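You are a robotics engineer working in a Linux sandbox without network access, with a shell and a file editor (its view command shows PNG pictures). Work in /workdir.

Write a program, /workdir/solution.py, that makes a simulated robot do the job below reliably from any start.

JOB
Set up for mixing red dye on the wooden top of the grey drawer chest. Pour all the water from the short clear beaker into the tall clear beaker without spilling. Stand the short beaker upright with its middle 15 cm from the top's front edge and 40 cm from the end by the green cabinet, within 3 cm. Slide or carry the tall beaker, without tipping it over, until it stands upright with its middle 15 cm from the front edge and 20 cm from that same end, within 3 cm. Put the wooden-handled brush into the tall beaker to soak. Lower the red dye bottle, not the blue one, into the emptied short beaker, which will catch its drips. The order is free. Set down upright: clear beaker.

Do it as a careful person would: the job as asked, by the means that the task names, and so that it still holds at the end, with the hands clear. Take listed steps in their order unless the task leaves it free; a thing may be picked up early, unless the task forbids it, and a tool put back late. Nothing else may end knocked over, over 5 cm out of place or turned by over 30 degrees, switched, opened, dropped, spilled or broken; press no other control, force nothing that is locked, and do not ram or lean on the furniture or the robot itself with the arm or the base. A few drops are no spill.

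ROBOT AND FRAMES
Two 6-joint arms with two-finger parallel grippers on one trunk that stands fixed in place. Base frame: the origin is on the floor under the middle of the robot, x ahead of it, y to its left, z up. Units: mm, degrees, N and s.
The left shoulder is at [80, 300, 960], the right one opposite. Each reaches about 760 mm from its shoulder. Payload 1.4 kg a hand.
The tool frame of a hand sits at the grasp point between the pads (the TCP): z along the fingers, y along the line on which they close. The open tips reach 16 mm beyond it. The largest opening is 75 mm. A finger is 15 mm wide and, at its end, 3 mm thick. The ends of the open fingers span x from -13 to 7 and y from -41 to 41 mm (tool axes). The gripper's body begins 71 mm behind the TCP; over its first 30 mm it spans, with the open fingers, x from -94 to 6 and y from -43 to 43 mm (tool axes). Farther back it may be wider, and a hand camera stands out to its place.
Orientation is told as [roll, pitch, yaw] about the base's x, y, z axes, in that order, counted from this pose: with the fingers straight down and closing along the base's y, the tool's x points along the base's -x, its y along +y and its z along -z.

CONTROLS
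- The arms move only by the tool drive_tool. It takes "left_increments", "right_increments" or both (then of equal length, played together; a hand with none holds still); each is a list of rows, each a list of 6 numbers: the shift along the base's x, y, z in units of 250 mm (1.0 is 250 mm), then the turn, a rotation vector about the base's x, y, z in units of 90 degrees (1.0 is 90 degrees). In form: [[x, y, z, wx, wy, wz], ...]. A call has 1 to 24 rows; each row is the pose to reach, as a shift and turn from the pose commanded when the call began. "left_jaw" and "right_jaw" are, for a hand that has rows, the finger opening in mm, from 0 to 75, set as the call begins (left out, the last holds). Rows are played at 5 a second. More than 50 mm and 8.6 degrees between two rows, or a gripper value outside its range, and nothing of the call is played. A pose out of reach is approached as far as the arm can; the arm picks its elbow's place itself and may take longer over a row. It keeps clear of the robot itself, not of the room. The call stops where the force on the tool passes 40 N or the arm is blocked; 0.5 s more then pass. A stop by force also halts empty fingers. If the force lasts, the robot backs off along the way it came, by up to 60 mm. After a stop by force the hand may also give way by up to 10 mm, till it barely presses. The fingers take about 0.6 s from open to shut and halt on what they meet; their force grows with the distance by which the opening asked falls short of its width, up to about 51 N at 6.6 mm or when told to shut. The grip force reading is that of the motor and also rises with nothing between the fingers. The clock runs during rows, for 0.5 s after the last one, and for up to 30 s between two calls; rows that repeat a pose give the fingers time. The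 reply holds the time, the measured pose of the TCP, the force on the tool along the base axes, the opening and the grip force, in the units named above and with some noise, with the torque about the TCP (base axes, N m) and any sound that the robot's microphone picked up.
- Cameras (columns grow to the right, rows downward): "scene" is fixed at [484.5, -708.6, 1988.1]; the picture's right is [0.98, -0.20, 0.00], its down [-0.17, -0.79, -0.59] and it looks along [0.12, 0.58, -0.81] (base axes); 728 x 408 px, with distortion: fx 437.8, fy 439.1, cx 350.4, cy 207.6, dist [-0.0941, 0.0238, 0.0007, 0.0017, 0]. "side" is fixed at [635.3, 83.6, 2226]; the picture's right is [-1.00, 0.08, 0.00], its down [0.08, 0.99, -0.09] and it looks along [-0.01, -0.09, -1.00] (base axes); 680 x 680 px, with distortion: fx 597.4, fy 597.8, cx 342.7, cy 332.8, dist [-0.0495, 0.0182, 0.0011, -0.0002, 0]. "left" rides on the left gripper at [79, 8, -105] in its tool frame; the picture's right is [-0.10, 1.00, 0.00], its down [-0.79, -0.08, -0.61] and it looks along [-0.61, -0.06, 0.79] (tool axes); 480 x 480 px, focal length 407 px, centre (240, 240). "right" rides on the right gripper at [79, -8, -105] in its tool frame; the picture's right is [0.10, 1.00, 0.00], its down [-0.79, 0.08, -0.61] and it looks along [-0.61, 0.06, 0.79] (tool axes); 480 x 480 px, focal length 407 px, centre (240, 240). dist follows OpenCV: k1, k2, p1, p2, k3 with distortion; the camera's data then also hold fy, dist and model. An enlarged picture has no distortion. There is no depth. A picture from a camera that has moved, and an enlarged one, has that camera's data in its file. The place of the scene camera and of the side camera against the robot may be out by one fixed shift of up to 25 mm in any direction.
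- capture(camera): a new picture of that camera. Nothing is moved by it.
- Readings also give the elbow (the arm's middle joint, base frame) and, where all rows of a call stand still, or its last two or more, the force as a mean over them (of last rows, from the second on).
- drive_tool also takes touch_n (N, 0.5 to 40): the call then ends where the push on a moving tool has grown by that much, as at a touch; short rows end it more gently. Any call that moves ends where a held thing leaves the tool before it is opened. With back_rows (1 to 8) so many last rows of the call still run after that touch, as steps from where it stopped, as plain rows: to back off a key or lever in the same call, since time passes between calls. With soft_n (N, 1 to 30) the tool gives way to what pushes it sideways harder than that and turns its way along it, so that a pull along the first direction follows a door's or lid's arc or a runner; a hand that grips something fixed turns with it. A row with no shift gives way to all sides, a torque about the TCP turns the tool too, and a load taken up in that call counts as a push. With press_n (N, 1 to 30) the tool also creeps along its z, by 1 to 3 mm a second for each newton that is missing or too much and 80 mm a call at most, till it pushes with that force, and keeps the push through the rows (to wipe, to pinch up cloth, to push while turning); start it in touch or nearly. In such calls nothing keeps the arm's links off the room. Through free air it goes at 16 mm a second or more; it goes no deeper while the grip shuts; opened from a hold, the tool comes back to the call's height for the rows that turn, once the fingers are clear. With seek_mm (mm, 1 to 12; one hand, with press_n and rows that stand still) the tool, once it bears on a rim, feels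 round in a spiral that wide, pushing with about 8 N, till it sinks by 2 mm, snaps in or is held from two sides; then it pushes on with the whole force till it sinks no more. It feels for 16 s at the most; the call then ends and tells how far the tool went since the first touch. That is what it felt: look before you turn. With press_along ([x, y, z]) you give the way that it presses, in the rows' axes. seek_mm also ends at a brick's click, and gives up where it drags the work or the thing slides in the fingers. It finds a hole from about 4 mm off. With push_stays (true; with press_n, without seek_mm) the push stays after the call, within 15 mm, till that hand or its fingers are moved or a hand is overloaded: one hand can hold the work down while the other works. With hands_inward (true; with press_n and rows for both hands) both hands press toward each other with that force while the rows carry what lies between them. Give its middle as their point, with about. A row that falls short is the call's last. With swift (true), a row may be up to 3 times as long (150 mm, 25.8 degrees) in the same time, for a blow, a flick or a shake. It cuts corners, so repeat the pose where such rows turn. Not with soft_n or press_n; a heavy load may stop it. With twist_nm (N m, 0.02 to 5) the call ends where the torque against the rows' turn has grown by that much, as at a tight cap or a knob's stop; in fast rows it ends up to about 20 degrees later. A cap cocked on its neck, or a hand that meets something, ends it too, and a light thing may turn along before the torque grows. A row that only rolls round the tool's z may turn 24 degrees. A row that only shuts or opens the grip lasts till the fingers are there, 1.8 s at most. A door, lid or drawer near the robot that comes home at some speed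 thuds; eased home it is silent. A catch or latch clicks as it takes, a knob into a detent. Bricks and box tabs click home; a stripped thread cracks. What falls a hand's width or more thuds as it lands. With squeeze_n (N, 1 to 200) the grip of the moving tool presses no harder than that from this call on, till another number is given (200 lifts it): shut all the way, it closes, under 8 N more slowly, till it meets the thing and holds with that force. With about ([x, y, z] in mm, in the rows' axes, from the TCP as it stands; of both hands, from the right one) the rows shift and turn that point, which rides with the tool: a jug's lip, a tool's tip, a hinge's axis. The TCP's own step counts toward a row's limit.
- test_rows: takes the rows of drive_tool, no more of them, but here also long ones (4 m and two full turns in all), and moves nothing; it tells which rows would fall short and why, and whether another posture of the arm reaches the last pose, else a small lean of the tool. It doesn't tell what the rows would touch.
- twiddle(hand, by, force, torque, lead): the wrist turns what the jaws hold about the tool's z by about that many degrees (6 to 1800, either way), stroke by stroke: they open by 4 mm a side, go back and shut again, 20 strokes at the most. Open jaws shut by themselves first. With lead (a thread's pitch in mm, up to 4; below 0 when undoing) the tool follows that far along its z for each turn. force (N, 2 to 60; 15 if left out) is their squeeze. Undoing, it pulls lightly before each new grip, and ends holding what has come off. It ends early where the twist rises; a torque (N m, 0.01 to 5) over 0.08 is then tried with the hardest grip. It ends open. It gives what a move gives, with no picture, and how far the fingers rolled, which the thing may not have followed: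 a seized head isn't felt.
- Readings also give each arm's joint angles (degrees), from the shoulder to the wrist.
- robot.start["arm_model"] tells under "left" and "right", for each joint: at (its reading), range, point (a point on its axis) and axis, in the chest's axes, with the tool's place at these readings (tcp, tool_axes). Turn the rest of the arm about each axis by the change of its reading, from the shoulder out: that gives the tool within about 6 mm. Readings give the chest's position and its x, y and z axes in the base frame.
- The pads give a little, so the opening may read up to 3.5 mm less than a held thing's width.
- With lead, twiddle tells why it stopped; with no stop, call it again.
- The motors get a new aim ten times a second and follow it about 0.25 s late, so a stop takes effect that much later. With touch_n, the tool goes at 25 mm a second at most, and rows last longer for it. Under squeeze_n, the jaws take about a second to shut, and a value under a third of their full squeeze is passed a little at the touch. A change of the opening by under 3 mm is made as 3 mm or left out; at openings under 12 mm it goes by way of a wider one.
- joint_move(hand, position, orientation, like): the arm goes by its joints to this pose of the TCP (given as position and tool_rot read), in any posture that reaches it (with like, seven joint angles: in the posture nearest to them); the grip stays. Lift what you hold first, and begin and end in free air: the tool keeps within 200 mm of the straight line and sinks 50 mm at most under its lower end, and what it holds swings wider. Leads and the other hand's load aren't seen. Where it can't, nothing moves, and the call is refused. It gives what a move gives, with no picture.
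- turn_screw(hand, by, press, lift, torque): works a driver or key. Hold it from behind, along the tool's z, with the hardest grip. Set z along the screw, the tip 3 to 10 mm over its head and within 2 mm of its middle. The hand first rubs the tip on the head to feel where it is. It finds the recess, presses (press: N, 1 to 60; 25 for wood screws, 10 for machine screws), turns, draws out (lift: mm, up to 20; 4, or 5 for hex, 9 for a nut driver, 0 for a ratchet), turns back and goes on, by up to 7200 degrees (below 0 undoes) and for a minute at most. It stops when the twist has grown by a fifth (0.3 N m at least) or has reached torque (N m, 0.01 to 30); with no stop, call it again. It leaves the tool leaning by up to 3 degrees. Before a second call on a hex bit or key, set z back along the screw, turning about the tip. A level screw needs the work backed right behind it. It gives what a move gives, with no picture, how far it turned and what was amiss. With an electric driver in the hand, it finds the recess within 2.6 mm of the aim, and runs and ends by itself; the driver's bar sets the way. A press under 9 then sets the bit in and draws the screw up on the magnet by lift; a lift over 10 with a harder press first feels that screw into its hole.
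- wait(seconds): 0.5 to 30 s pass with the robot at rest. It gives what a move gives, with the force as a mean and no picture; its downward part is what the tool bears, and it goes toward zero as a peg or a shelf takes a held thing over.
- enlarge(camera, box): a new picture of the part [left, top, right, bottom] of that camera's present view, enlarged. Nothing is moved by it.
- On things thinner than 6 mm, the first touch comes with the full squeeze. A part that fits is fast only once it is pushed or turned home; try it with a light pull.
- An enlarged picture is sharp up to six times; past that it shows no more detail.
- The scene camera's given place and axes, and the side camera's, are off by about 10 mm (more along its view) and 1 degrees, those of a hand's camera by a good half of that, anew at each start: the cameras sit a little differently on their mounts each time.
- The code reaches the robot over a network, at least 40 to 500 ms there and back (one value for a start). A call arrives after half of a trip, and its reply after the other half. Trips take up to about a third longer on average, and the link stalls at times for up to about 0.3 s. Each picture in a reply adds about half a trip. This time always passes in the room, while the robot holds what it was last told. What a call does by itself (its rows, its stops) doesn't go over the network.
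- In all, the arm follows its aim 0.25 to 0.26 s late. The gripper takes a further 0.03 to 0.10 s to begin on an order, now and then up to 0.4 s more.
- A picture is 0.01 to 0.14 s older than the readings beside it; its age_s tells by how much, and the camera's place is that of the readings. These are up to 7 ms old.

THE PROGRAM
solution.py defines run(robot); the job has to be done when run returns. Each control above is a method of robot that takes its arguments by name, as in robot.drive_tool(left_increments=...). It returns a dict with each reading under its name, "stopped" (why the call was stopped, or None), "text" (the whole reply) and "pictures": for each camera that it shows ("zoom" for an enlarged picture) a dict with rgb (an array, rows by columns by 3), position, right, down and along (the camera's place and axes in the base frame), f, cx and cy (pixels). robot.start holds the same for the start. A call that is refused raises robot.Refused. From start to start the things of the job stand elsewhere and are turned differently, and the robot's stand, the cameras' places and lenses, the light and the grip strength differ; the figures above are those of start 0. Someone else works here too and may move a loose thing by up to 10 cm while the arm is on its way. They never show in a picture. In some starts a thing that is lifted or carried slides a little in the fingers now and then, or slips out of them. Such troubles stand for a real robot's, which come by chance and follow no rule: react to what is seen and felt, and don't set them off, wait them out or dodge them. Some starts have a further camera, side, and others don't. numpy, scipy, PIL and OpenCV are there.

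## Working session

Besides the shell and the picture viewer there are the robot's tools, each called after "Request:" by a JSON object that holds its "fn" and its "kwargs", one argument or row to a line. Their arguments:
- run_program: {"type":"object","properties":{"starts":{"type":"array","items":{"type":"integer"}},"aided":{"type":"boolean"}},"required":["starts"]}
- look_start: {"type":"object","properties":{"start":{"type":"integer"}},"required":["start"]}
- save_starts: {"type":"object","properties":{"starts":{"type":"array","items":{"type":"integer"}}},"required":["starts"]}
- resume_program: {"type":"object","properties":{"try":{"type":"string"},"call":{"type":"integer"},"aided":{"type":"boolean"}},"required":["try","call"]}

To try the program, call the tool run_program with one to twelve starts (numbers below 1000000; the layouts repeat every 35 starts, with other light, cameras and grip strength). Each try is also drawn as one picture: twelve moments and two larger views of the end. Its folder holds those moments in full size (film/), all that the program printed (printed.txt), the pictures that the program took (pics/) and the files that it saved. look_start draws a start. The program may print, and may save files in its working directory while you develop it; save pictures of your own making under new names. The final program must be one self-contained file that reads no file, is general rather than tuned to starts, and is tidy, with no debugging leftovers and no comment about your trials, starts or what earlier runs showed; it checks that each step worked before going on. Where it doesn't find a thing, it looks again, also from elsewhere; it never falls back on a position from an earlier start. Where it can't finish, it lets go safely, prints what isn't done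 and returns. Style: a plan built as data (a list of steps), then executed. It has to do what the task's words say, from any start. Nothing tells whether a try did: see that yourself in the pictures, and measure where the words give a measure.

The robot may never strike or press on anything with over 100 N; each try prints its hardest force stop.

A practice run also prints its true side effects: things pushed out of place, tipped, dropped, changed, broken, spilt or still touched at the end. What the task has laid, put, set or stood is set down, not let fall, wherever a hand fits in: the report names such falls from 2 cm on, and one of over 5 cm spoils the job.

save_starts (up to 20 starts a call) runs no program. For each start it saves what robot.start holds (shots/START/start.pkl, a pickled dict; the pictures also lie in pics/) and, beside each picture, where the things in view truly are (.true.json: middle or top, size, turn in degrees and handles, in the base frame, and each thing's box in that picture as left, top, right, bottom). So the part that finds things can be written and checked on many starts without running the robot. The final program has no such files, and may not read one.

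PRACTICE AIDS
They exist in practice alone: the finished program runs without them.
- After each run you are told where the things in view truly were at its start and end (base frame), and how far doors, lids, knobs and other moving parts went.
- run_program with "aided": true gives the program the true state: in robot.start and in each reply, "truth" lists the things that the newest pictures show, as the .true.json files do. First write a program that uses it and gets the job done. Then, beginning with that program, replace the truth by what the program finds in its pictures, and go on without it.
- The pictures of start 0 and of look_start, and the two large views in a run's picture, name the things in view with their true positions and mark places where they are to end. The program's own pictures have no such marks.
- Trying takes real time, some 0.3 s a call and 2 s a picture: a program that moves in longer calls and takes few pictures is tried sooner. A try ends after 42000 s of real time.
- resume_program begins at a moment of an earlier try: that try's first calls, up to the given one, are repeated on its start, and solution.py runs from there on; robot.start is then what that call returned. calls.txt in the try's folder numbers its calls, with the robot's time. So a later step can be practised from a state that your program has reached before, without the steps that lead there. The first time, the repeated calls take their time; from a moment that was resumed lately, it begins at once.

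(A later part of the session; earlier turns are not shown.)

```bash
cd /workdir; cat src/25_route.py src/30_view.py
```

```text
def clearance(scene, tools, load):
    """How high above the top a load hangs at these tool poses."""
    points = transform(tools @ load[1], surface(load[0]))
    return points[..., 2].min(-1) - scene.top[2, 3]


def route(side, scene, start, end, jaw, load=None):
    """Waypoints from start to end that keep clear of everything, or None.

    Plain ways are tried along with random detours. A load is carried just above the top
    as far as may be, so that it can't fall far, and a beaker turns about the vertical only.
    """
    def strain_at(tools):
        return strain(side, scene, tools, jaw, load=load, on_top=bool(load))

    def cost_of(waypoints):
        tools = along(waypoints, 14.0, 7.0)
        cost, fall = strain_at(tools), 0.0
        cost[:3 * cramped[0]] = cost[::-1][:3 * cramped[1]] = 0
        if load:
            heights, low = clearance(scene, tools, load), CARRY_HEIGHT[load[0]]
            lowest = min(clearance(scene, start, load), heights[-1], low) - 3
            cost += IMPOSSIBLE * (heights < lowest)
            fall = FALL_COST[load[0]] * np.interp(heights - low, (3, 30, 90), (0, 1, 1.5))
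        return cost.max() + (0.3 * cost + 0.25 + fall).sum() + 0.5 * len(waypoints)

    def part_way(share):
        offset, spin = difference(start, end)
        return moved(start, share * offset, share * spin)

    def at_height(pose, z):
        return moved(pose, UP * (z - pose[2, 3]))

    def varied(pose, offset, spin):
        pose = moved(pose, offset, spin * (UP if load and load[0] in BEAKERS else 1))
        if load and (height := clearance(scene, pose, load)) < 60:
            return moved(pose, UP * (CARRY_HEIGHT[load[0]] - height))
        return pose

    def detour(share):
        pose = part_way(share)
        spin = random.normal(0, (8, 8, 17)) - pose[:3, 1] * random.normal(10, 15)
        return varied(pose, random.normal((-25, 0, 35), (80, 80, 60)), spin)

    random = np.random.default_rng(0)
    cramped = strain_at(np.stack([start, end])) >= IMPOSSIBLE
    long_way_round = moved(part_way(0.5), np.zeros(3), 180 * UP)
    stepped = [[start, at_height(pose, start[2, 3]), at_height(pose, end[2, 3]), end]
               for pose in map(part_way, np.linspace(0.1, 0.9, 9))]
    raised = [[start, *(at_height(pose, max(z, pose[2, 3])) for pose in through), end]
              for through in ([start, end], [start, long_way_round, end])
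              for z in range(990, 1280, 30)]
    best = min([start, end], [start, at_height(start, end[2, 3]), end],
               [start, at_height(end, start[2, 3]), end], *stepped, *raised, key=cost_of)
    least = cost_of(best)
    for attempt in range(1500):
        if attempt > 400 and least < IMPOSSIBLE:
            break
        way = list(best)
        k = random.integers(1, len(way))
        if attempt % 3 == 0:
            way[1:-1] = map(detour, np.sort(random.uniform(0, 1, random.integers(1, 4))))
        elif attempt % 3 == 1 or k == len(way) - 1:
            middle = moved(way[k - 1], *np.multiply(difference(way[k - 1], way[k]), 0.5))
            way.insert(k, varied(middle, random.normal(0, 45, 3), random.normal(0, 8, 3)))
        else:
            way[k] = varied(way[k], random.normal(0, 20, 3), random.normal(0, 5, 3))
        cost = cost_of(way)
        if cost < least:
            best, least = way, cost
    return best if least < IMPOSSIBLE else None


# ------------------------------------------------------------------------------ seeing

FINGER_OUTLINE = ((-28, 37.6, -13), (-6, 37.4, 14.5), (4, 37.7, 15.8), (6.3, 39.9, 16),
                  (7, 44.3, -13.2), (7.8, 52.7, -35.2))
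PLAIN, COOL, WARM, WOODEN, REDDISH, BLUISH, YELLOW, DARK = range(8)

# The tint in which a thing's outline stands out from its ground: (up to z, tint).
TINTS = {
    TALL: ((150, COOL),),
    SHORT: ((100, COOL),),
    RED: ((110, REDDISH), (130, DARK)),
    BLUE: ((110, BLUISH), (130, DARK)),
    BRUSH: ((33, YELLOW), (58, COOL), (188, PLAIN)),
}

# The coloured part by which a lying thing is spotted: its tint, and its way to the middle.
MARKS = {BRUSH: (YELLOW, 77.0), RED: (REDDISH, -25.0)}


def blurred(image, sigma):
    return cv2.GaussianBlur(image, (0, 0), sigma)


def camera_pose(picture):
    pose = np.eye(4)
    pose[:3] = np.column_stack([picture[key] for key in ("right", "down", "along", "position")])
    return pose


def lens(picture):
    """The camera matrix and the distortion, as OpenCV takes them."""
    matrix = np.array([[picture["f"], 0, picture["cx"]],
                       [0, picture.get("fy", picture["f"]), picture["cy"]], [0, 0, 1]])
    return matrix, np.array(picture.get("dist", np.zeros(5)), float)


class View:
    """A picture without distortion, with its camera's pose, its edges and its tints."""

    def __init__(self, picture):
        self.f, self.centre = picture["f"], np.array([picture["cx"], picture["cy"]])
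        self.pose = camera_pose(picture)
        rgb = np.asarray(picture["rgb"], np.float32)
        if "dist" in picture:
            rgb = cv2.undistort(rgb, *lens(picture), None, lens({**picture, "fy": self.f})[0])
        red, green, blue = cv2.split(np.log(blurred(rgb, 1.0) + 14))
        light, warmth = (red + green + blue) / 3, red - blue
        redness = ramp(red - green, 0.55, 0.95) - ramp(-warmth, -0.05, 0.3)
        self.tints = np.dstack([0 * light, -7 * warmth, 7 * warmth, 3 * ramp(warmth, 0.3, 0.7),
                                3 * redness, -3 * redness, 3 * ramp(green - blue, 0.6, 0.95),
                                -3 * light])
        self.edges = self.thin_edges([light, warmth, green - (red + blue) / 2])
        self.cover = np.full(light.shape, np.inf, np.float32)
        self.levels = {}

    @staticmethod
    def thin_edges(channels):
        """Edges one pixel wide, each as its strength times the cosine and the sine of
        twice its normal's angle."""
        slope = sum((cv2.Sobel(c, -1, 1, 0) + 1j * cv2.Sobel(c, -1, 0, 1)) ** 2 for c in channels)
        energy, angle = np.abs(slope), np.angle(slope) / 2
        rows, columns = np.indices(energy.shape, dtype=np.float32)
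        beside = [cv2.remap(energy, columns + s * np.cos(angle), rows + s * np.sin(angle),
                            cv2.INTER_LINEAR) for s in (-1, 1)]
        grain = np.clip(6 * np.median(energy), 0.02, 0.1)
        edges = (energy >= np.maximum(*beside)) * slope / (energy + grain)
        return np.dstack([edges.real, edges.imag]).astype(np.float32)

    def level(self, blur):
        """The edges and the tints, blurred by about that many pixels."""
        blur = 2 ** (np.round(2 * np.log2(np.clip(blur, 1, 24))) / 2)
        if blur not in self.levels:
            edges = 4 * blur * (blurred(self.edges, blur) - blurred(self.edges, 3 * blur))
            self.levels[blur] = edges, blurred(self.tints, 0.6 * blur), blur
        return self.levels[blur]

    def pixels(self, points):
        """The pixels and the depths of points in the base frame."""
        local = (points - self.pose[:3, 3]) @ self.pose[:3, :3]
        depth = np.maximum(local[..., 2], 1.0)
        return self.f * local[..., :2] / depth[..., None] + self.centre, depth

    @staticmethod
    def sample(image, pixels, *channel):
        column, row = (np.clip(pixels[..., k] + 0.5, 0, image.shape[1 - k] - 1).astype(np.intp)
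                       for k in (0, 1))
        return image[(row, column, *channel)]

    def hide(self, spheres):
        """Note spheres, as rows of (x, y, z, radius), that hide what lies behind them."""
        pixels, depths = self.pixels(spheres[:, :3])
        for k in np.argsort(-depths):
            if depths[k] > 2 * spheres[k, 3]:
                cv2.circle(self.cover, pixels[k].round().astype(int).tolist(),
                           int(self.f * spheres[k, 3] / depths[k]), float(depths[k]), -1)

    def without(self, things):
        """This view with these things blanked out, so that nothing else is taken for them."""
        view = copy(self)
        view.cover = self.cover.copy()
        for name, pose in things.items():
            pixels, depths = self.pixels(transform(pose, surface(name)))
            if depths.min() > 30:
                hull = cv2.convexHull(pixels.round().astype(np.int32))
                cv2.fillConvexPoly(view.cover, hull, 0)
                cv2.polylines(view.cover, [hull], True, 0, int(7 * self.f / depths.mean()) + 1)
        return view

    def shows(self, name, pose):
        """The share of a thing's outline that would be in sight."""
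        return self.evidence(SHAPES[name], pose[None], 1.5)[1][0]

    def evidence(self, shape, poses, blur):
        """For each pose of a shape: how well the picture matches the part of its outline
        that is in sight, and which share of the outline that is. blur is in mm."""
        eye = np.einsum("nij,ni->nj", poses[:, :3, :3], self.pose[:3, 3] - poses[:, :3, 3])
        middle, reach, inner, shown, tint = shape.outline(eye)
        pixels, depth = self.pixels(transform(poses, middle))
        tangent = self.pixels(transform(poses, middle + reach))[0] - pixels
        weight = shown * np.linalg.norm(tangent, axis=-1) * depth
        normal = unit(tangent[..., ::-1] * [1, -1])
        inward = self.pixels(transform(poses, inner))[0] - pixels
        normal *= np.sign((inward * normal).sum(-1, keepdims=True))
        edges, tints, blur = self.level(blur * self.f / np.median(depth[:, 0]))
        edge = cv2.remap(edges, pixels.astype(np.float32), None, cv2.INTER_LINEAR)
        edge = (edge[..., 0] * (normal[..., 0] ** 2 - normal[..., 1] ** 2)
                + edge[..., 1] * 2 * normal[..., 0] * normal[..., 1])
        step = normal * (1.5 + blur)
        outside, *insides = (self.sample(tints, pixels + way, tint)
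                             for way in (-step, step, step + shape.solid * inward))
        contrast = np.tanh(np.array(insides) - outside).mean(0)
        size = np.array(self.cover.shape[::-1])
        seen = weight * ((np.abs(pixels - size / 2) < size / 2 - 3).all(-1)
                         & (depth < self.sample(self.cover, pixels)))
        count = 1 + (tint != PLAIN)
        in_sight = (seen * count).sum(1) + 1e-9
        match = (seen * (np.tanh(1.3 * edge) + contrast)).sum(1) / in_sight
        return match, in_sight / ((weight * count).sum(1) + 1e-9)


class Lathe:
    """The outline of a thing that is round about its z axis, or that much flatter along x."""
    solid = 0.5

    def __init__(self, profile, tints, clear=False, flatness=1.0):
        low, high = profile[0][0], profile[-1][0]
        corners = np.array([(low, 0), *profile, (high, 0)], float)
        self.middle, self.clear, self.scale = UP * (low + high) / 2, clear, (flatness, 1, 1)
        faces = np.diff(corners, axis=0)
        normals = unit(faces[:, ::-1] * [-1, 1])
        self.sides = np.array([(*(corner + face * (k + 0.5) / count), *(face / count), *normal)
                               for corner, face, normal in zip(corners, faces, normals)
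                               for count in [int(np.ceil(face[0] / 12 - 0.1))]
                               for k in range(count)]).T
        self.rings = np.array([(*corner, 2 * np.pi * k / count, 2 * np.pi / count, *below, *above)
                               for corner, below, above in zip(corners[1:], normals, normals[1:])
                               for count in [int(corner[1] / 2) + 4] for k in range(count)]).T
        heights = np.concatenate([self.sides[0], self.sides[0], self.rings[0]])
        limits, tints = np.transpose(tints)
        self.tint = tints[np.searchsorted(limits, heights)]
        self.inner = np.outer(np.clip(heights, low + 6, high - 6), UP)

    @staticmethod
    def around(z, radius, angle):
        return np.stack(np.broadcast_arrays(radius * np.cos(angle), radius * np.sin(angle), z), -1)

    def outline(self, eye):
        """As seen from each eye point: the middles of short lines, their lengths as vectors,
        points on their inner sides, how well they show, and the tint inside them."""
        x, y, height = (eye / self.scale).T[..., None]
        distance, bearing = np.hypot(x, y) + 1e-6, np.arctan2(y, x)
        z, radius, rise, widening, up, out = self.sides
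        cosine = (radius - (height - z) * up / out) / distance
        grazing = np.arccos(np.clip(cosine, -1, 1))
        parts = [(self.around(z, radius, angle), self.around(rise, widening, angle),
                  np.abs(cosine) < 1, True) for angle in (bearing - grazing, bearing + grazing)]
        z, radius, angle, arc, *normals = self.rings
        below, above = (up * (height - z) + out * (distance * np.cos(angle) - radius) > 0
                        for up, out in (normals[:2], normals[2:]))
        parts.append((self.around(z, radius, bearing + angle),
                      self.around(0, radius * arc, bearing + angle + np.pi / 2),
                      (below != above) | self.clear, below != above))
        middle, reach, shown = (np.concatenate([part[k] for part in parts], 1) for k in range(3))
        outer = np.concatenate([np.broadcast_to(part[3], part[2].shape) for part in parts], 1)
        return (middle * self.scale, reach * self.scale, self.inner,
                shown * np.where(self.tint == PLAIN, 0.4, 1.0), np.where(outer, self.tint, PLAIN))


class Brush:
    """The outline of a flat head on a round handle."""
    solid = Lathe.solid
    middle = UP * HEIGHT[BRUSH] / 2
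    parts = (Lathe(PROFILES[BRUSH][:2], TINTS[BRUSH], flatness=0.5),
             Lathe(PROFILES[BRUSH][2:], TINTS[BRUSH]))

    def outline(self, eye):
        pairs = zip(*(part.outline(eye) for part in self.parts))
        return [np.concatenate(pair, axis) for pair, axis in zip(pairs, (1, 1, 0, 1, 1))]


def dashes(corners, spacing):
    """The middles of short lines along these corners, and their lengths as vectors."""
    corners = np.asarray(corners, float)
    return np.swapaxes([(start + (end - start) * (k + 0.5) / count, (end - start) / count)
                        for start, end in zip(corners, corners[1:])
                        for count in [int(np.linalg.norm(end - start) / spacing) + 1]
                        for k in range(count)], 0, 1)


class Slab:
    """The outline of the wooden top."""
    solid = 0.02

    def __init__(self):
        corners = np.array([(0, 0, 0), (1, 0, 0), (1, 1, 0), (0, 1, 0), (0, 0, 0)]) * (*TOP_SIZE, 0)
        self.middle = corners[2] / 2
        self.lines, self.reach = dashes(corners, 40.0)

    def outline(self, eye):
        side_shows = ((eye[:, None] - self.lines) * np.cross(self.reach, UP)).sum(-1) > 0
        lines = self.lines - TOP_THICKNESS * side_shows[..., None] * UP
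        return lines, self.reach, self.middle[None], 1.0, np.full(len(self.lines), WOODEN)


class Fingers:
    """The outline of the wide open fingers in the tool frame, as the hand's camera sees it."""
    solid = 0.3
    middle = HAND_CAMERA

    def __init__(self):
        lines, reach = dashes(FINGER_OUTLINE, 3.0)
        inner = (lines + np.mean(FINGER_OUTLINE, 0)) / 2
        self.parts = [np.concatenate([part, part * [1, -1, 1]]) for part in (lines, reach, inner)]

    def outline(self, eye):
        return *self.parts, 1.0, np.full(len(self.parts[0]), DARK)


SHAPES = {name: Brush() if name == BRUSH else Lathe(PROFILES[name], TINTS[name], name in BEAKERS)
          for name in PROFILES}
HANDLE = Lathe(((95, 8.5), (188, 8.5)), ((188, WARM),))
NECK = Lathe(BOTTLE_PROFILE[1:], TINTS[RED])
SLAB, FINGERS = Slab(), Fingers()


@dataclass
class Sighting:
    pose: np.ndarray
    match: float
    in_sight: float


def fit(views, shape, guess, spread, blur, seeds=None, pivot=None):
    """The pose near the guess in which a shape explains the views best.

    spread holds how far the guess may be off: three shifts and three turns in the frame
    pivot, or else in base axes about the shape's middle. The search begins at the seeds
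    (such changes), if given, and under that much blur, which is then taken away by stages.
    """
    spread = np.asarray(spread, float)
    pivot = shift(*transform(guess, [shape.middle])[0]) if pivot is None else pivot
    lever = np.linalg.norm(shape.middle) * np.pi / 180
    worth = 60 / np.clip(sum(view.evidence(shape, guess[None], blur)[1] for view in views), 0.1, 1)
    random = np.random.default_rng(0)

    def poses_of(changes):
        poses = shift(*changes[:, :3].T)
        poses[:, :3, :3] = Rotation.from_rotvec(changes[:, 3:], degrees=True).as_matrix()
        return pivot @ poses @ (inverse(pivot) @ guess)

    def merit(changes):
        poses = poses_of(changes)
        looks = (view.evidence(shape, poses, blur) for view in views)
        return (worth * sum((match - 0.2) * share for match, share in looks)
                - 0.5 * ((changes / np.maximum(spread, 1e-6)) ** 2).sum(1))

    changes = random.normal(0, 1, (2500, 6)) * spread if seeds is None else seeds
    while True:
        merits = np.concatenate([merit(changes[k:k + 2500]) for k in range(0, len(changes), 2500)])
        best = changes[np.argsort(-merits)[:30]]
        if blur < 0.5:
            break
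        blur *= 0.78
        parent, a, b = best[random.integers(0, len(best), (3, 300))]
        jitter = np.minimum(0.7 * blur / np.repeat((1, lever), 3), 0.5 * spread)
        changes = np.concatenate([best, parent + 0.6 * (a - b) * random.random((300, 1))
                                  + jitter * random.normal(0, 1, (300, 6))])
    pose = poses_of(best[:1])
    match, share = np.concatenate([view.evidence(shape, pose, 1.5) for view in views], 1)
    return Sighting(pose[0], match @ share / (share.sum() + 1e-9), share.sum())


def fit_sparingly(view, shape, guess, spreads, pivot=None):
    """The fit within the first spread, unless a later, wider one matches clearly better."""
    best = None
    for spread in spreads:
        sighting = fit([view], shape, guess, spread, 2.5 + spread[0] / 4, pivot=pivot)
        if best is None or sighting.match > best.match + 0.12:
            best = sighting
        if best.match > 0.7:
            break
    return best


def grid(*ranges):
    """Changes for fit: all mixes of these shifts along x and y and turns about z."""
    x, y, spin = mixes(*ranges)
    return np.column_stack([x, y, 0 * x, 0 * x, 0 * x, spin])


def find_top(view):
    """The top's pose as a fixed camera sees it, wherever it stands before the robot."""
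    ahead = shift(600.0, 0.0, TOP_HEIGHT) @ turn("z", -90.0) @ shift(*-SLAB.middle)
    seeds = grid(np.arange(-350, 351, 50), np.arange(-750, 751, 50), np.arange(-63, 64, 7))
    rough = fit([view], SLAB, ahead, (500, 800, 45, 1.3, 1.3, 60), 40.0, seeds)
    return fit([view], SLAB, rough.pose, (25, 25, 25, 1.3, 1.3, 1.5), 14.0)


def levelling(view, top):
    """The change to a camera's pose that brings the top it sees level and to its height."""
    eye = shift(*view.pose[:3, 3])
    spin = np.degrees(np.cross(top[:3, 2], UP))
    change = moved(eye, np.zeros(3), spin) @ inverse(eye)
    return shift(0.0, 0.0, TOP_HEIGHT - (change @ top)[2, 3]) @ change


def revisit(views, name, pose):
    """Look for a thing about where it stood."""
    return fit(views, SHAPES[name], pose, (9, 9, 0, 0, 0, 5 * (lean(pose) > 45)), 4.0)


def search(views, scene, name, upright):
    """Look for a thing all over the top, but rather near where it was last seen."""
    spots = transform(scene.top, grid(np.arange(-40, TOP_SIZE[0], 12),
                                      np.arange(-40, TOP_SIZE[1], 12), [0])[:, :3])
    x, y, _ = scene.things.get(name, scene.top)[:3, 3]
    guess, spins = scene.spot(x, y), np.zeros(len(spots))
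    if not upright:
        tint, to_middle = MARKS[name]
        marked = sum(view.sample(view.level(2)[1], view.pixels(spots + 12 * UP)[0], tint)
                     for view in views)
        guess, spins = guess @ lying(name, 0.0), np.tile(np.arange(-180.0, 180, 6), 60)
        spots = (np.repeat(spots[np.argsort(-marked)[:60]], 60, axis=0)
                 + to_middle * turn("z", spins)[:, :3, 0])
    middle = transform(guess, [SHAPES[name].middle])[0]
    seeds = np.column_stack([(spots - middle)[:, :2], np.zeros((len(spots), 3)), spins])
    far = 250.0 if name in scene.things else 5000.0
    return fit(views, SHAPES[name], guess, (far, far, 0, 0, 0, 0 if upright else 1000), 6.0, seeds)


def find_inside(views, name, upright):
    """What stands out of a beaker's mouth: the bottle's neck, or the brush's handle, which
    may lean any way. upright is the thing's pose in the middle of that beaker."""
    if name == RED:
        return fit(views, NECK, upright, (8, 8, 2, 0, 0, 0), 3.0)
    tilt, way = mixes(range(0, 33, 2), np.radians(range(0, 360, 6)))
    direction = np.column_stack([np.cos(way), np.sin(way), 0 * way])
    slid = np.interp(tilt, (14, 30), (0, -36))[:, None]
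    seeds = np.hstack([slid * direction, tilt[:, None] * np.cross(UP, direction)])
    return fit(views, HANDLE, upright, (25, 25, 2, 25, 25, 0), 3.0, seeds, upright)


class Eyes:
    """The cameras, with what has been learnt about how they really sit."""

    def __init__(self, robot, arms):
        self.robot, self.arms = robot, arms
        self.pictures = robot.start["pictures"]
        self.corrections = {}
        self.mounts = {side: inverse(arm.pose) @ camera_pose(self.pictures[side])
                       for side, arm in arms.items()}

    def hand_view(self, arm):
        view = View(self.robot.capture(camera=arm.side)["pictures"][arm.side])
        view.pose = arm.pose @ self.mounts[arm.side]
        fingers = finger_spheres(arm.width)
        view.hide(np.column_stack([transform(arm.pose, fingers[:, :3]), fingers[:, 3]]))
        return view

    def finger_view(self, arm):
        """A hand camera's view in the tool frame, with the fingers not masked."""
        view = View(self.robot.capture(camera=arm.side)["pictures"][arm.side])
        view.pose = self.mounts[arm.side]
        return view

    def tie_to_fingers(self, arm, views):
        """Correct a hand camera's mount by where it sees the open fingers."""
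        fingers = fit(views, FINGERS, np.eye(4), (5, 4, 7, 0.4, 0.4, 0.4), 3.0)
        if fingers.match > 0.4:
            self.mounts[arm.side] = inverse(fingers.pose) @ self.mounts[arm.side]

    def hide_arms(self, view):
        view.hide(np.concatenate([arm_spheres(side, arm.pose, arm.width)
                                  for side, arm in self.arms.items()]))
        return view

    def tie_to_top(self):
        """Correct the fixed cameras by where they see the top. Gives its pose, or None."""
        sightings = []
        for camera in sorted({"scene", "side"} & set(self.pictures)):
            view = self.hide_arms(View(self.robot.capture(camera=camera)["pictures"][camera]))
            top = find_top(view)
            if top.match > 0.62 and top.in_sight > 0.45:
                level = levelling(view, top.pose) @ top.pose
                sightings.append((top.match, camera, top.pose, level))
        if not sightings:
            return None
        *_, surest = max(sightings)
        agreeing = [sighting for sighting in sightings if apart(sighting[3], surest) < 80]
        mean = np.mean([level for *_, level in agreeing], axis=0)
        top = shift(*mean[:2, 3], TOP_HEIGHT) @ turn("z", heading(mean[:, 0]))
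        self.corrections = {camera: top @ inverse(pose) for _, camera, pose, _ in agreeing}
        return top

    def fixed_views(self, points):
        """Pictures of these points from the fixed cameras, enlarged as far as they fit."""
        views = []
        for camera, correction in self.corrections.items():
            picture = self.pictures[camera]
            local = transform(inverse(correction @ camera_pose(picture)), points)
            pixels = cv2.projectPoints(local, np.zeros(3), np.zeros(3), *lens(picture))[0][:, 0]
            low, high = np.clip([pixels.min(0), pixels.max(0)], 0, picture["rgb"].shape[1::-1])
            if (high - low).min() > 30:
                reply = self.robot.enlarge(camera=camera, box=[int(x) for x in (*low, *high)])
                view = View(reply["pictures"]["zoom"])
                view.pose = correction @ view.pose
                views.append(self.hide_arms(view))
        return views

    def shift_all(self, change):
        self.corrections = {camera: change @ correction
                            for camera, correction in self.corrections.items()}
```

```bash
cd /workdir; cat src/40_arm.py src/60_job.py
```

```text
# ------------------------------------------------------------------------------ moving

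ROW_UNITS = np.repeat((250.0, 90.0), 3)
HELD_WIDTHS = {TALL: (1, 17), SHORT: (1, 17), RED: (19, 32), BRUSH: (11, 23)}


class Setback(Exception):
    """A step did not go as planned; the job goes on from a fresh look."""


class NoWay(Setback):
    """A move was not begun, for want of reach or room."""


class Arm:
    """One arm. Its joints are soft, so the command is kept apart from the reading."""

    def __init__(self, robot, side):
        self.robot, self.side = robot, side
        self.reading = robot.start
        self.command = self.pose
        self.jaw = self.width
        self.lead = np.zeros(6)
        self.load = None  # what it holds: (name, the thing's pose in the tool frame)
        self.way_out = None  # while the fingers are round a thing: the pose to back off to

    @property
    def aim(self):
        """The pose last aimed at."""
        return moved(self.command, -self.lead[:3], -self.lead[3:])

    @property
    def pose(self):
        rotation = Rotation.from_euler("xyz", self.reading[f"{self.side}_tool_rot"], degrees=True)
        pose = shift(*self.reading[f"{self.side}_position"])
        pose[:3, :3] = rotation.as_matrix()
        return pose @ FINGERS_DOWN

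    @property
    def width(self):
        return self.reading[f"{self.side}_gripper_width"]

    def holds(self, name):
        """Whether the shut fingers stand as far apart as on this thing."""
        return HELD_WIDTHS[name][0] < self.width < HELD_WIDTHS[name][1]

    def play(self, poses):
        """Send one row for each pose, led by what the arm is known to trail."""
        poses, shortfalls = list(poses), 0
        while poses:
            aims = [moved(pose, self.lead[:3], self.lead[3:]) for pose in poses[:24]]
            rows = [(np.concatenate(difference(self.command, aim)) / ROW_UNITS).tolist()
                    for aim in aims]
            self.reading = self.robot.drive_tool(
                **{f"{self.side}_increments": rows, f"{self.side}_jaw": self.jaw})
            if self.reading["stopped"]:
                self.command, self.lead = self.pose, np.zeros(6)
                raise Setback(self.reading["stopped"])
            short = re.search(r"out of reach.*?row (\d+).*?by ([\d.]+) mm", self.reading["text"])
            self.command, poses = aims[-1], poses[int(short[1]) if short else 24:]
            if short:  # such a row ends the call, with the command at the nearest pose in reach
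                self.command = moved(self.pose, self.lead[:3], self.lead[3:])
                shortfalls += 1
                if float(short[2]) > 20 or shortfalls > 8:
                    raise Setback(f"a pose is out of the {self.side} arm's reach")
                if poses:
                    poses[:1] = between(self.aim, poses[0], 45.0, 8.0)

    def follow(self, waypoints, step=30.0, turn_step=6.5):
        """Go through the waypoints from the pose last aimed at, easing in and out."""
        fine = along([self.aim, *waypoints], step / 8, turn_step / 8)
        done, chosen = 0, []
        while done < len(fine):
            left = len(fine) - done
            done += min(8, 3 + done // 2, max(2, left // 2), left)
            chosen.append(fine[done - 1])
        self.play(chosen)

    def settle(self, tolerance=2.0, most=45.0, rounds=4):
        """Lead the command further, by no more than `most`, till the reading lies at the aim."""
        before = self.lead
        for _ in range(rounds):
            offset, spin = difference(self.pose, self.aim)
            if np.linalg.norm(offset) < tolerance and np.linalg.norm(spin) < 1.5:
                return
            more = self.lead - before + np.concatenate([limited(offset, 35.0), limited(spin, 7.0)])
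            more = np.concatenate([limited(more[:3], most), limited(more[3:], most / 5)])
            aim, self.lead = self.aim, before + more
            self.play([aim] * 2)
        if np.linalg.norm(difference(self.pose, self.aim)[0]) > 16:
            raise Setback(f"the {self.side} hand does not get to its aim")

    def go(self, target, step, tolerance=2.0, most=45.0):
        self.follow([target], step)
        self.settle(tolerance, most)

    def tare(self):
        """Count the lead from here, so that it tells what a load adds."""
        self.command, self.lead = self.aim, np.zeros(6)

    def sink(self, height):
        """Go down by steps until the load, about that far above its ground, holds the hand
        up. Gives what is left of the height."""
        stuck = 0.0
        while height > -25 and stuck < np.interp(height, (2, 12), (7, 24)):
            step, before = np.clip(height / 4, 5, 12), self.pose[2, 3]
            self.follow([moved(self.aim, -step * UP)], 10.0)
            sunk = before - self.pose[2, 3]
            height, stuck = height - sunk, max(stuck + step - 1.8 * sunk, 0)
        return height

    def set_jaw(self, opening):
        self.jaw = opening
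        self.play([self.aim] * 5)


# ---------------------------------------------------------------------------- the work

ATTEMPTS, SETBACKS_IN_A_ROW = 14, 5

# The deeper the fingers reach over a beaker's curved wall, the farther it holds them apart.
LEAST_PINCH, FIRM_PINCH = 2.5, 4.2

# A rim is taken to lie this much higher till it is seen from close by.
RIM_MARGIN = 5.0

# As shifts and turns: how far a load may slide between the pads (in the tool frame), and
# how far it may hang from where the readings put it (ahead of the hand, aside and up).
SLIDE = {TALL: (7, 1.5, 7, 2.5, 6, 2.5), SHORT: (7, 1.5, 7, 2.5, 6, 2.5),
         RED: (4, 1.5, 4, 1.5, 6, 1.5)}
SAG = {**dict.fromkeys(SLIDE, (8, 8, 3, 2.5, 3.5, 2.5)), BRUSH: (8, 8, 8, 3, 9, 3)}
TURNED_FAR = (1.5, 1, 1.5, 1, 3, 1)

# A beaker that the top takes over moves this far ahead, as the wrist springs back.
SPRING_BACK = 5.0

# The match from which a thing counts as seen: from afar, by the hand that takes it, from
# afar while it is held, and inside its beaker.
SURE = {TALL: 0.47, SHORT: 0.47, RED: 0.35, BLUE: 0.32, BRUSH: 0.3}
SURE_NEAR = {TALL: 0.48, SHORT: 0.48, RED: 0.55, BRUSH: 0.35}
SURE_HELD = {TALL: 0.38, SHORT: 0.38, RED: 0.3, BRUSH: 0.36}
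SURE_INSIDE = {RED: 0.37, BRUSH: 0.42}

# Other places for the hands, which uncover the top and look down on it.
VANTAGES = [{side: shift(*shoulder) @ turn("z", np.sign(shoulder[1]) * yaw) @ shift(220, 0, 180)
             @ turn("y", -34.0) @ FINGERS_DOWN for side, shoulder in SHOULDERS.items()}
            for yaw in (45, 5, -35)]


def easiest(cost, purpose):
    """The indices of the spin and of the lean with which a held thing strains least."""
    if cost.min() >= IMPOSSIBLE:
        raise NoWay(f"no way to {purpose} with this grip")
    return np.unravel_index(np.argmin(cost + LEAN_COSTS), cost.shape)


def required_way(scene, step, sides):
    way = choose_way(scene, step, sides)
    if way.cost >= IMPOSSIBLE:
        raise NoWay(f"no way to {step}")
    return way


def find_load(views, name, tool, held):
    """Where a load hangs, as the mean of what those views tell that show enough of it."""
    expected = tool @ held
    pivot = shift(*tool[:3, 3]) @ turn("z", heading(tool[:, 1]) - 90)
    spreads = [np.multiply(SAG[name], factor) for factor in (1, TURNED_FAR)]
    changes, weights = [np.zeros((2, 3))], [0.01]
    for view in views:
        if view.shows(name, expected) > 0.3:
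            seen = fit_sparingly(view, SHAPES[name], expected, spreads, pivot)
            changes.append(difference(expected, untwisted(seen.pose, expected)))
            weights.append(max(seen.match - SURE_HELD[name], 0) * seen.in_sight)
    return moved(expected, *np.average(changes, 0, weights))


class Job:
    def __init__(self, robot):
        self.robot = robot
        self.arms = {side: Arm(robot, side) for side in SHOULDERS}
        self.eyes = Eyes(robot, self.arms)
        self.scene = Scene(None, {}, doubt=20.0)

    # Looking

    def wake(self):
        """Raise the hands to rest, and learn how their cameras sit."""
        for side, arm in self.arms.items():
            arm.jaw, views = 75.0, []
            for pose in (moved(arm.aim, UP * max((REST[side] - arm.aim)[2, 3], 0)), REST[side]):
                arm.follow([pose])
                views.append(self.eyes.finger_view(arm))
            self.eyes.tie_to_fingers(arm, views)

    def views_of_top(self):
        corners = mixes((-50, TOP_SIZE[0]), (-60, TOP_SIZE[1]), (0, 160)).T
        return self.eyes.fixed_views(transform(self.scene.top, corners))

    def locate(self, views, name, others):
        """Where the views show a thing, apart from these other things; None if nowhere."""
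        things = self.scene.things
        if CONTAINERS.get(name) in things and self.scene.poured:
            inside = find_inside(views, name, self.scene.goal(name))
            if inside.match > SURE_INSIDE[name] and inside.in_sight > 0.3:
                return self.scene.goal(name)
        others = {other: things[other] for other in others if other != CONTAINERS.get(name)}
        views = [view.without(others) for view in views]
        stayed = self.stayed(views, name)
        if stayed.match < SURE[name]:
            for upright in {BRUSH: [False], RED: [True, False]}.get(name, [True]):
                found = search(views, self.scene, name, upright)
                if (found.match > max(SURE[name], stayed.match + 0.12) and found.in_sight > 0.4
                        and room(name, found.pose, others.items()) > -15):
                    return found.pose
        return stayed.pose if stayed.match > 0.65 * SURE[name] else None

    def stayed(self, views, name):
        """The sighting of a thing about where it was; without a match if that is hidden."""
        pose = self.scene.things.get(name)
        if pose is not None and (name != BRUSH or lean(pose) > 45):
            sighting = revisit(views, name, pose)
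            if sighting.in_sight > 0.2:
                return sighting
        return Sighting(pose, 0.0, 0.0)

    def survey(self, views, names):
        """Find these things, the plainest first. Gives the names of those not seen."""
        def plainness(name):
            if name == BRUSH or self.scene.container_of(name):
                return -1
            if name in self.scene.things:
                return self.stayed(views, name).match
            return search(views, self.scene, name, True).match

        found, unseen = [name for name in self.scene.things if name not in names], []
        for name in sorted(names, key=plainness, reverse=True):
            pose = self.locate(views, name, found)
            if pose is None:
                unseen.append(name)
            else:
                self.scene.things[name] = pose
                found.append(name)
        return unseen

    def take_stock(self):
        """Find the top and all things, with the hands at rest or, if need be, elsewhere."""
        unseen = list(PROFILES)
        for vantage in [{}, *VANTAGES]:
            for side, pose in vantage.items():
                self.arms[side].follow([pose])
            if self.scene.top is None:
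                self.scene.top = self.eyes.tie_to_top()
            if self.scene.top is not None:
                self.realign(UP * (TOP_HEIGHT - self.scene.top[2, 3]))
                unseen = self.survey(self.views_of_top(), unseen)
                for side in vantage:
                    if unseen:
                        unseen = self.survey([self.eyes.hand_view(self.arms[side])], unseen)
            if not set(unseen) - {BLUE}:
                break
        for side in vantage:
            self.arms[side].follow([VANTAGES[1][side], REST[side]])
        for name in set(unseen) - {BLUE}:
            print(f"The {name} is nowhere to be seen.")
            self.scene.things.pop(name, None)

    def confirm(self, views, load=None):
        """Check that what these views show of the things stands where it stood."""
        for name in self.scene.without(load).things:
            if self.scene.container_of(name) or self.scene.contents(name):
                continue
            sighting = self.stayed(views, name)
            if sighting.in_sight > 0.6:
                if sighting.match < 0.65 * SURE[name]:
                    raise Setback(f"the {name} is no longer where it stood")
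                if sighting.match > SURE[name]:
                    self.scene.things[name] = sighting.pose

    def realign(self, offset):
        """Shift all that the fixed cameras tell, so that it agrees with the arm at work."""
        self.eyes.shift_all(shift(*offset))
        self.scene = self.scene.shifted(shift(*offset))

    def sight(self, arm, name, guess, spread):
        """A thing's pose as the hand's camera sees it, within about spread of the guess."""
        turns = np.full(3, 0.8 + spread / 12) * (1, 1, 3 if lean(guess) > 45 else 0)
        spreads = np.outer((1, 1.8), (spread, spread, min(spread, 8), *turns))
        sighting = fit_sparingly(self.eyes.hand_view(arm), SHAPES[name], guess, spreads)
        if sighting.match < SURE_NEAR[name] or sighting.in_sight < 0.04:
            raise Setback(f"the hand's camera does not see the {name} where it stood")
        return sighting.pose

    def check_hold(self, arm):
        """Check that the load is still held, and see how it now lies in the fingers. Of the
        brush the hand's camera sees too little for that."""
        name, expected = arm.load[0], arm.pose @ arm.load[1]
        if not arm.holds(name):
            raise Setback(f"the {name} is not in the fingers")
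        if name in SLIDE:
            spreads = [np.multiply(SLIDE[name], factor) for factor in (0.35, 1, TURNED_FAR)]
            seen = fit_sparingly(self.eyes.hand_view(arm), SHAPES[name], expected, spreads,
                                 arm.pose)
            if seen.match > SURE_NEAR[name] and seen.in_sight > 0.15:
                arm.load = name, inverse(arm.pose) @ untwisted(seen.pose, expected)

    def check_load(self, arm):
        """See with the fixed cameras where the load truly hangs among the other things. Its
        height is better known from the lift, unless it has been turned over since."""
        self.check_hold(arm)
        name, held = arm.load
        x, y, z = arm.pose[:3, 3]
        views = self.eyes.fixed_views(
            mixes((x - 170, x + 170), (y - 170, y + 170), (TOP_HEIGHT, z + 20)).T)
        if views:
            hanging = find_load(views, name, arm.pose, held)
            self.confirm([view.without({name: hanging}) for view in views], name)
            offset = (arm.pose - hanging @ inverse(held))[:3, 3]
            self.realign(offset * (1, 1, name == BRUSH))
            arm.load = name, inverse(arm.pose) @ moved(hanging, offset)

    # Handling

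    def travel(self, arm, target):
        name = arm.load[0] if arm.load else None
        way = route(arm.side, self.scene.without(name), arm.aim, target,
                    arm.width if name else arm.jaw, arm.load)
        if way is None:
            raise NoWay(f"the {arm.side} arm finds no free way")
        if not name:
            return arm.follow(way[1:])
        filled = self.scene.is_filled(name)
        for waypoint in way[1:]:
            if filled and arm.width < FIRM_PINCH and (waypoint - arm.aim)[2, 3] > 30:
                raise NoWay(f"the {name} has slid too far in the fingers to be raised")
            arm.follow([waypoint], *((12.0, 4.0) if filled else (18.0, 6.5)))
            arm.settle(4.0)

    def look_closer(self, arm, step, way):
        """Look at the thing with the hand that is to take it. Gives the way that then suits."""
        name, grip = step.name, way.source @ way.grip
        arm.jaw = JAW[name]
        self.travel(arm, lookout(arm.side, self.scene, name, grip))
        self.confirm(self.views_of_top())
        seen = self.sight(arm, name, way.source, 10 + self.scene.doubt / 2)
        if name in BEAKERS:
            # A beaker that seems to lean tells that the hand leans, and with it the way ahead.
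            ahead = (seen @ way.grip - arm.pose)[:3, 3]
            seen = moved(seen, np.cross(np.cross(seen[:3, 2], UP), ahead) + RIM_MARGIN * UP)
        self.realign((seen @ way.grip - grip)[:3, 3])
        self.scene.doubt = 0.0
        return required_way(self.scene.with_thing(name, seen), step, [arm.side])

    def pick(self, arm, name, way):
        """Close in on a thing, grip it and lift it."""
        self.travel(arm, hovering(name, way.source, way.grip))
        arm.settle()
        source = self.sight(arm, name, way.source, 4)
        arm.way_out = hovering(name, source, way.grip)
        arm.follow([arm.way_out, source @ way.grip], 8.0)
        arm.settle(most=12.0)
        arm.tare()
        arm.set_jaw(0.0)
        for _ in range(2):
            if name in BEAKERS and arm.width < FIRM_PINCH:
                arm.set_jaw(24.0)
                arm.go(moved(arm.aim, -4 * UP), 8.0, most=8.0)
                arm.set_jaw(0.0)
        if not arm.holds(name) or arm.width < LEAST_PINCH:
            raise Setback(f"the fingers missed the {name}")
        arm.load, arm.way_out, arm.lead = (name, inverse(way.grip)), None, np.zeros(6)
        self.check_hold(arm)
        self.realign(UP * (arm.pose - self.scene.things[name] @ inverse(arm.load[1]))[2, 3])
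        arm.go(moved(arm.pose, UP * lift_height(name, self.scene.container_of(name))), 8.0, 3.0)
        self.check_load(arm)

    def pour(self, arm):
        """Tilt the short beaker over the tall one, stage by stage, until it has run dry."""
        def costs():
            return pour_costs(arm.side, self.scene, slants @ inverse(arm.load[1]))

        def tools(tilts):
            slant = slants[np.argmin(costs()[facing] + LEAN_COSTS)]
            return (pouring(self.scene.things[TALL], SPINS[facing], hand, np.array(tilts))
                    @ slant @ inverse(arm.load[1]))

        rim, hand = shift(0.0, 0.0, HEIGHT[SHORT]), np.sign(inverse(arm.load[1])[1, 3])
        slants = rim @ turn("y", LEANS) @ inverse(rim)
        facing, _ = easiest(costs(), "pour")
        self.travel(arm, tools(0))
        reached = [0]
        try:
            for tilt in POUR_CURVE[1:, 0]:
                if reached[-1] in (0, 30):
                    self.check_load(arm)
                elif reached[-1] in (60, 90):
                    self.check_hold(arm)
                arm.follow(tools([reached[-1], tilt]), 10.0, 4.0 if tilt <= 30 else 2.2)
                reached.append(tilt)
                arm.settle(3.0, rounds=1)
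            self.robot.wait(seconds=3)
            self.check_hold(arm)
            if lean(arm.pose @ arm.load[1]) < 94:
                raise Setback("the short beaker did not tilt far enough to run dry")
            self.scene.poured = True
        finally:
            if arm.holds(SHORT):
                arm.follow(tools(reached[::-1]), 18.0, 5.0)

    def put(self, arm, step):
        """Carry the load over its place, lower it till it stands, let go and back off."""
        def costs():
            return grip_costs(arm.side, self.scene, name, slants @ inverse(arm.load[1]),
                              step.place(self.scene), step.container)

        def over_place():
            cost, poses = costs()
            return (shift(0.0, 0.0, height) @ poses[spin] @ shift(-spring_back, 0.0, 0.0)
                    @ slants[np.argmin(cost[spin] + LEAN_COSTS)] @ inverse(arm.load[1]))

        name, height = step.name, lift_height(step.name, step.container)
        slants = turn("y", LEANS * (lean(step.place(self.scene)) < 45))
        spring_back = SPRING_BACK * (name in BEAKERS)
        spin, _ = easiest(costs()[0], step)
        self.travel(arm, over_place())
        self.check_load(arm)
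        arm.go(over_place(), 6.0)
        if arm.sink(height) > 40:
            arm.follow([over_place()], 8.0)
            raise Setback(f"the {name} met the rim of the {step.container}")
        self.scene = self.scene.with_thing(name, step.place(self.scene))
        arm.way_out = hovering(name, arm.pose @ arm.load[1], inverse(arm.load[1]))
        self.let_go(arm, JAW[name])

    def let_go(self, arm, opening):
        arm.set_jaw(opening)
        way_out, arm.way_out, arm.load, arm.lead = arm.way_out, None, None, np.zeros(6)
        arm.go(way_out, 8.0, 6.0)

    def perform(self, step):
        """Do one step of the plan and check that it worked."""
        way = required_way(self.scene, step, SHOULDERS)
        arm = self.arms[way.side]
        try:
            way = self.look_closer(arm, step, way)
            self.pick(arm, step.name, way)
            if step.pour:
                self.pour(arm)
            self.put(arm, step)
        except Setback:
            self.scene.failures += (way,)
            raise
        self.travel(arm, REST[arm.side])
        self.take_stock()
        if step.aside is None and step.name in [other.name for other in open_steps(self.scene)]:
            raise Setback(f"the {step.name} did not end at its place")

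    def set_down(self, arm):
        """Put the load back, or on the nearest free spot that suits the grip, or else lower
        it where it hangs."""
        def cost(step):
            place = step.place(self.scene)
            costs, _ = grip_costs(arm.side, self.scene, name, inverse(held)[None], place, None)
            return apart(place, arm.pose @ held) / 10 + costs.min()

        name, held = arm.load
        spots = [inverse(self.scene.top) @ self.scene.things[name], *free_spots(self.scene, name)]
        steps = [step for spot in spots if is_ready(self.scene, step := Step(name, aside=spot))]
        for step in sorted(steps, key=cost)[:8]:
            with suppress(NoWay):
                return self.put(arm, step)
        if arm.sink(clearance(self.scene, arm.pose, arm.load)) > 40:
            raise NoWay(f"no way to set the {name} down")
        arm.way_out = backed_off(arm.side, self.scene.without(name), arm.pose, JAW[name])
        return self.let_go(arm, JAW[name])

    def unload(self, arm):
        """Set the load down or, if it has left the fingers, note where it must have landed."""
        name, hanging = arm.load[0], arm.pose @ arm.load[1]
        if arm.width < HELD_WIDTHS[name][0]:
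            attitude = lying(name, heading(hanging[:, 2])) if name == BRUSH else np.eye(4)
            self.scene.things[name], arm.load = self.scene.spot(*hanging[:2, 3]) @ attitude, None
        else:
            self.survey([view.without({name: hanging}) for view in self.views_of_top()],
                        [other for other in PROFILES if other != name])
            self.set_down(arm)

    def get_ready(self):
        """Empty the hands safely, bring them to rest and see how things stand."""
        if self.scene.top is None:
            self.wake()
        for arm in self.arms.values():
            if arm.way_out is not None:
                self.let_go(arm, max(arm.jaw, 40.0))
            if arm.load:
                self.unload(arm)
            if np.linalg.norm((arm.aim - REST[arm.side])[:3, 3]) > 20:
                with suppress(Setback):
                    arm.go(backed_off(arm.side, self.scene, arm.aim, arm.jaw), 12.0, 6.0)
                self.survey(self.views_of_top(), list(PROFILES))
                self.travel(arm, REST[arm.side])
        self.take_stock()


def run(robot):
    job, setbacks = Job(robot), 0
    for attempt in range(ATTEMPTS + 1):
        giving_up = attempt == ATTEMPTS or setbacks == SETBACKS_IN_A_ROW
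        try:
            job.get_ready()
            plan = [] if giving_up else make_plan(job.scene)
            if plan:
                print("Plan:", "; ".join(map(str, plan)))
            for step in plan:
                job.perform(step)
                setbacks = 0
            if not plan or not open_steps(job.scene):
                break
        except (Setback, robot.Refused) as setback:
            print("Setback:", setback)
            setbacks += 1
            if giving_up:
                break
    undone = open_steps(job.scene)
    print("Not done: " + "; ".join(map(str, undone)) if undone else "All is done.")
```

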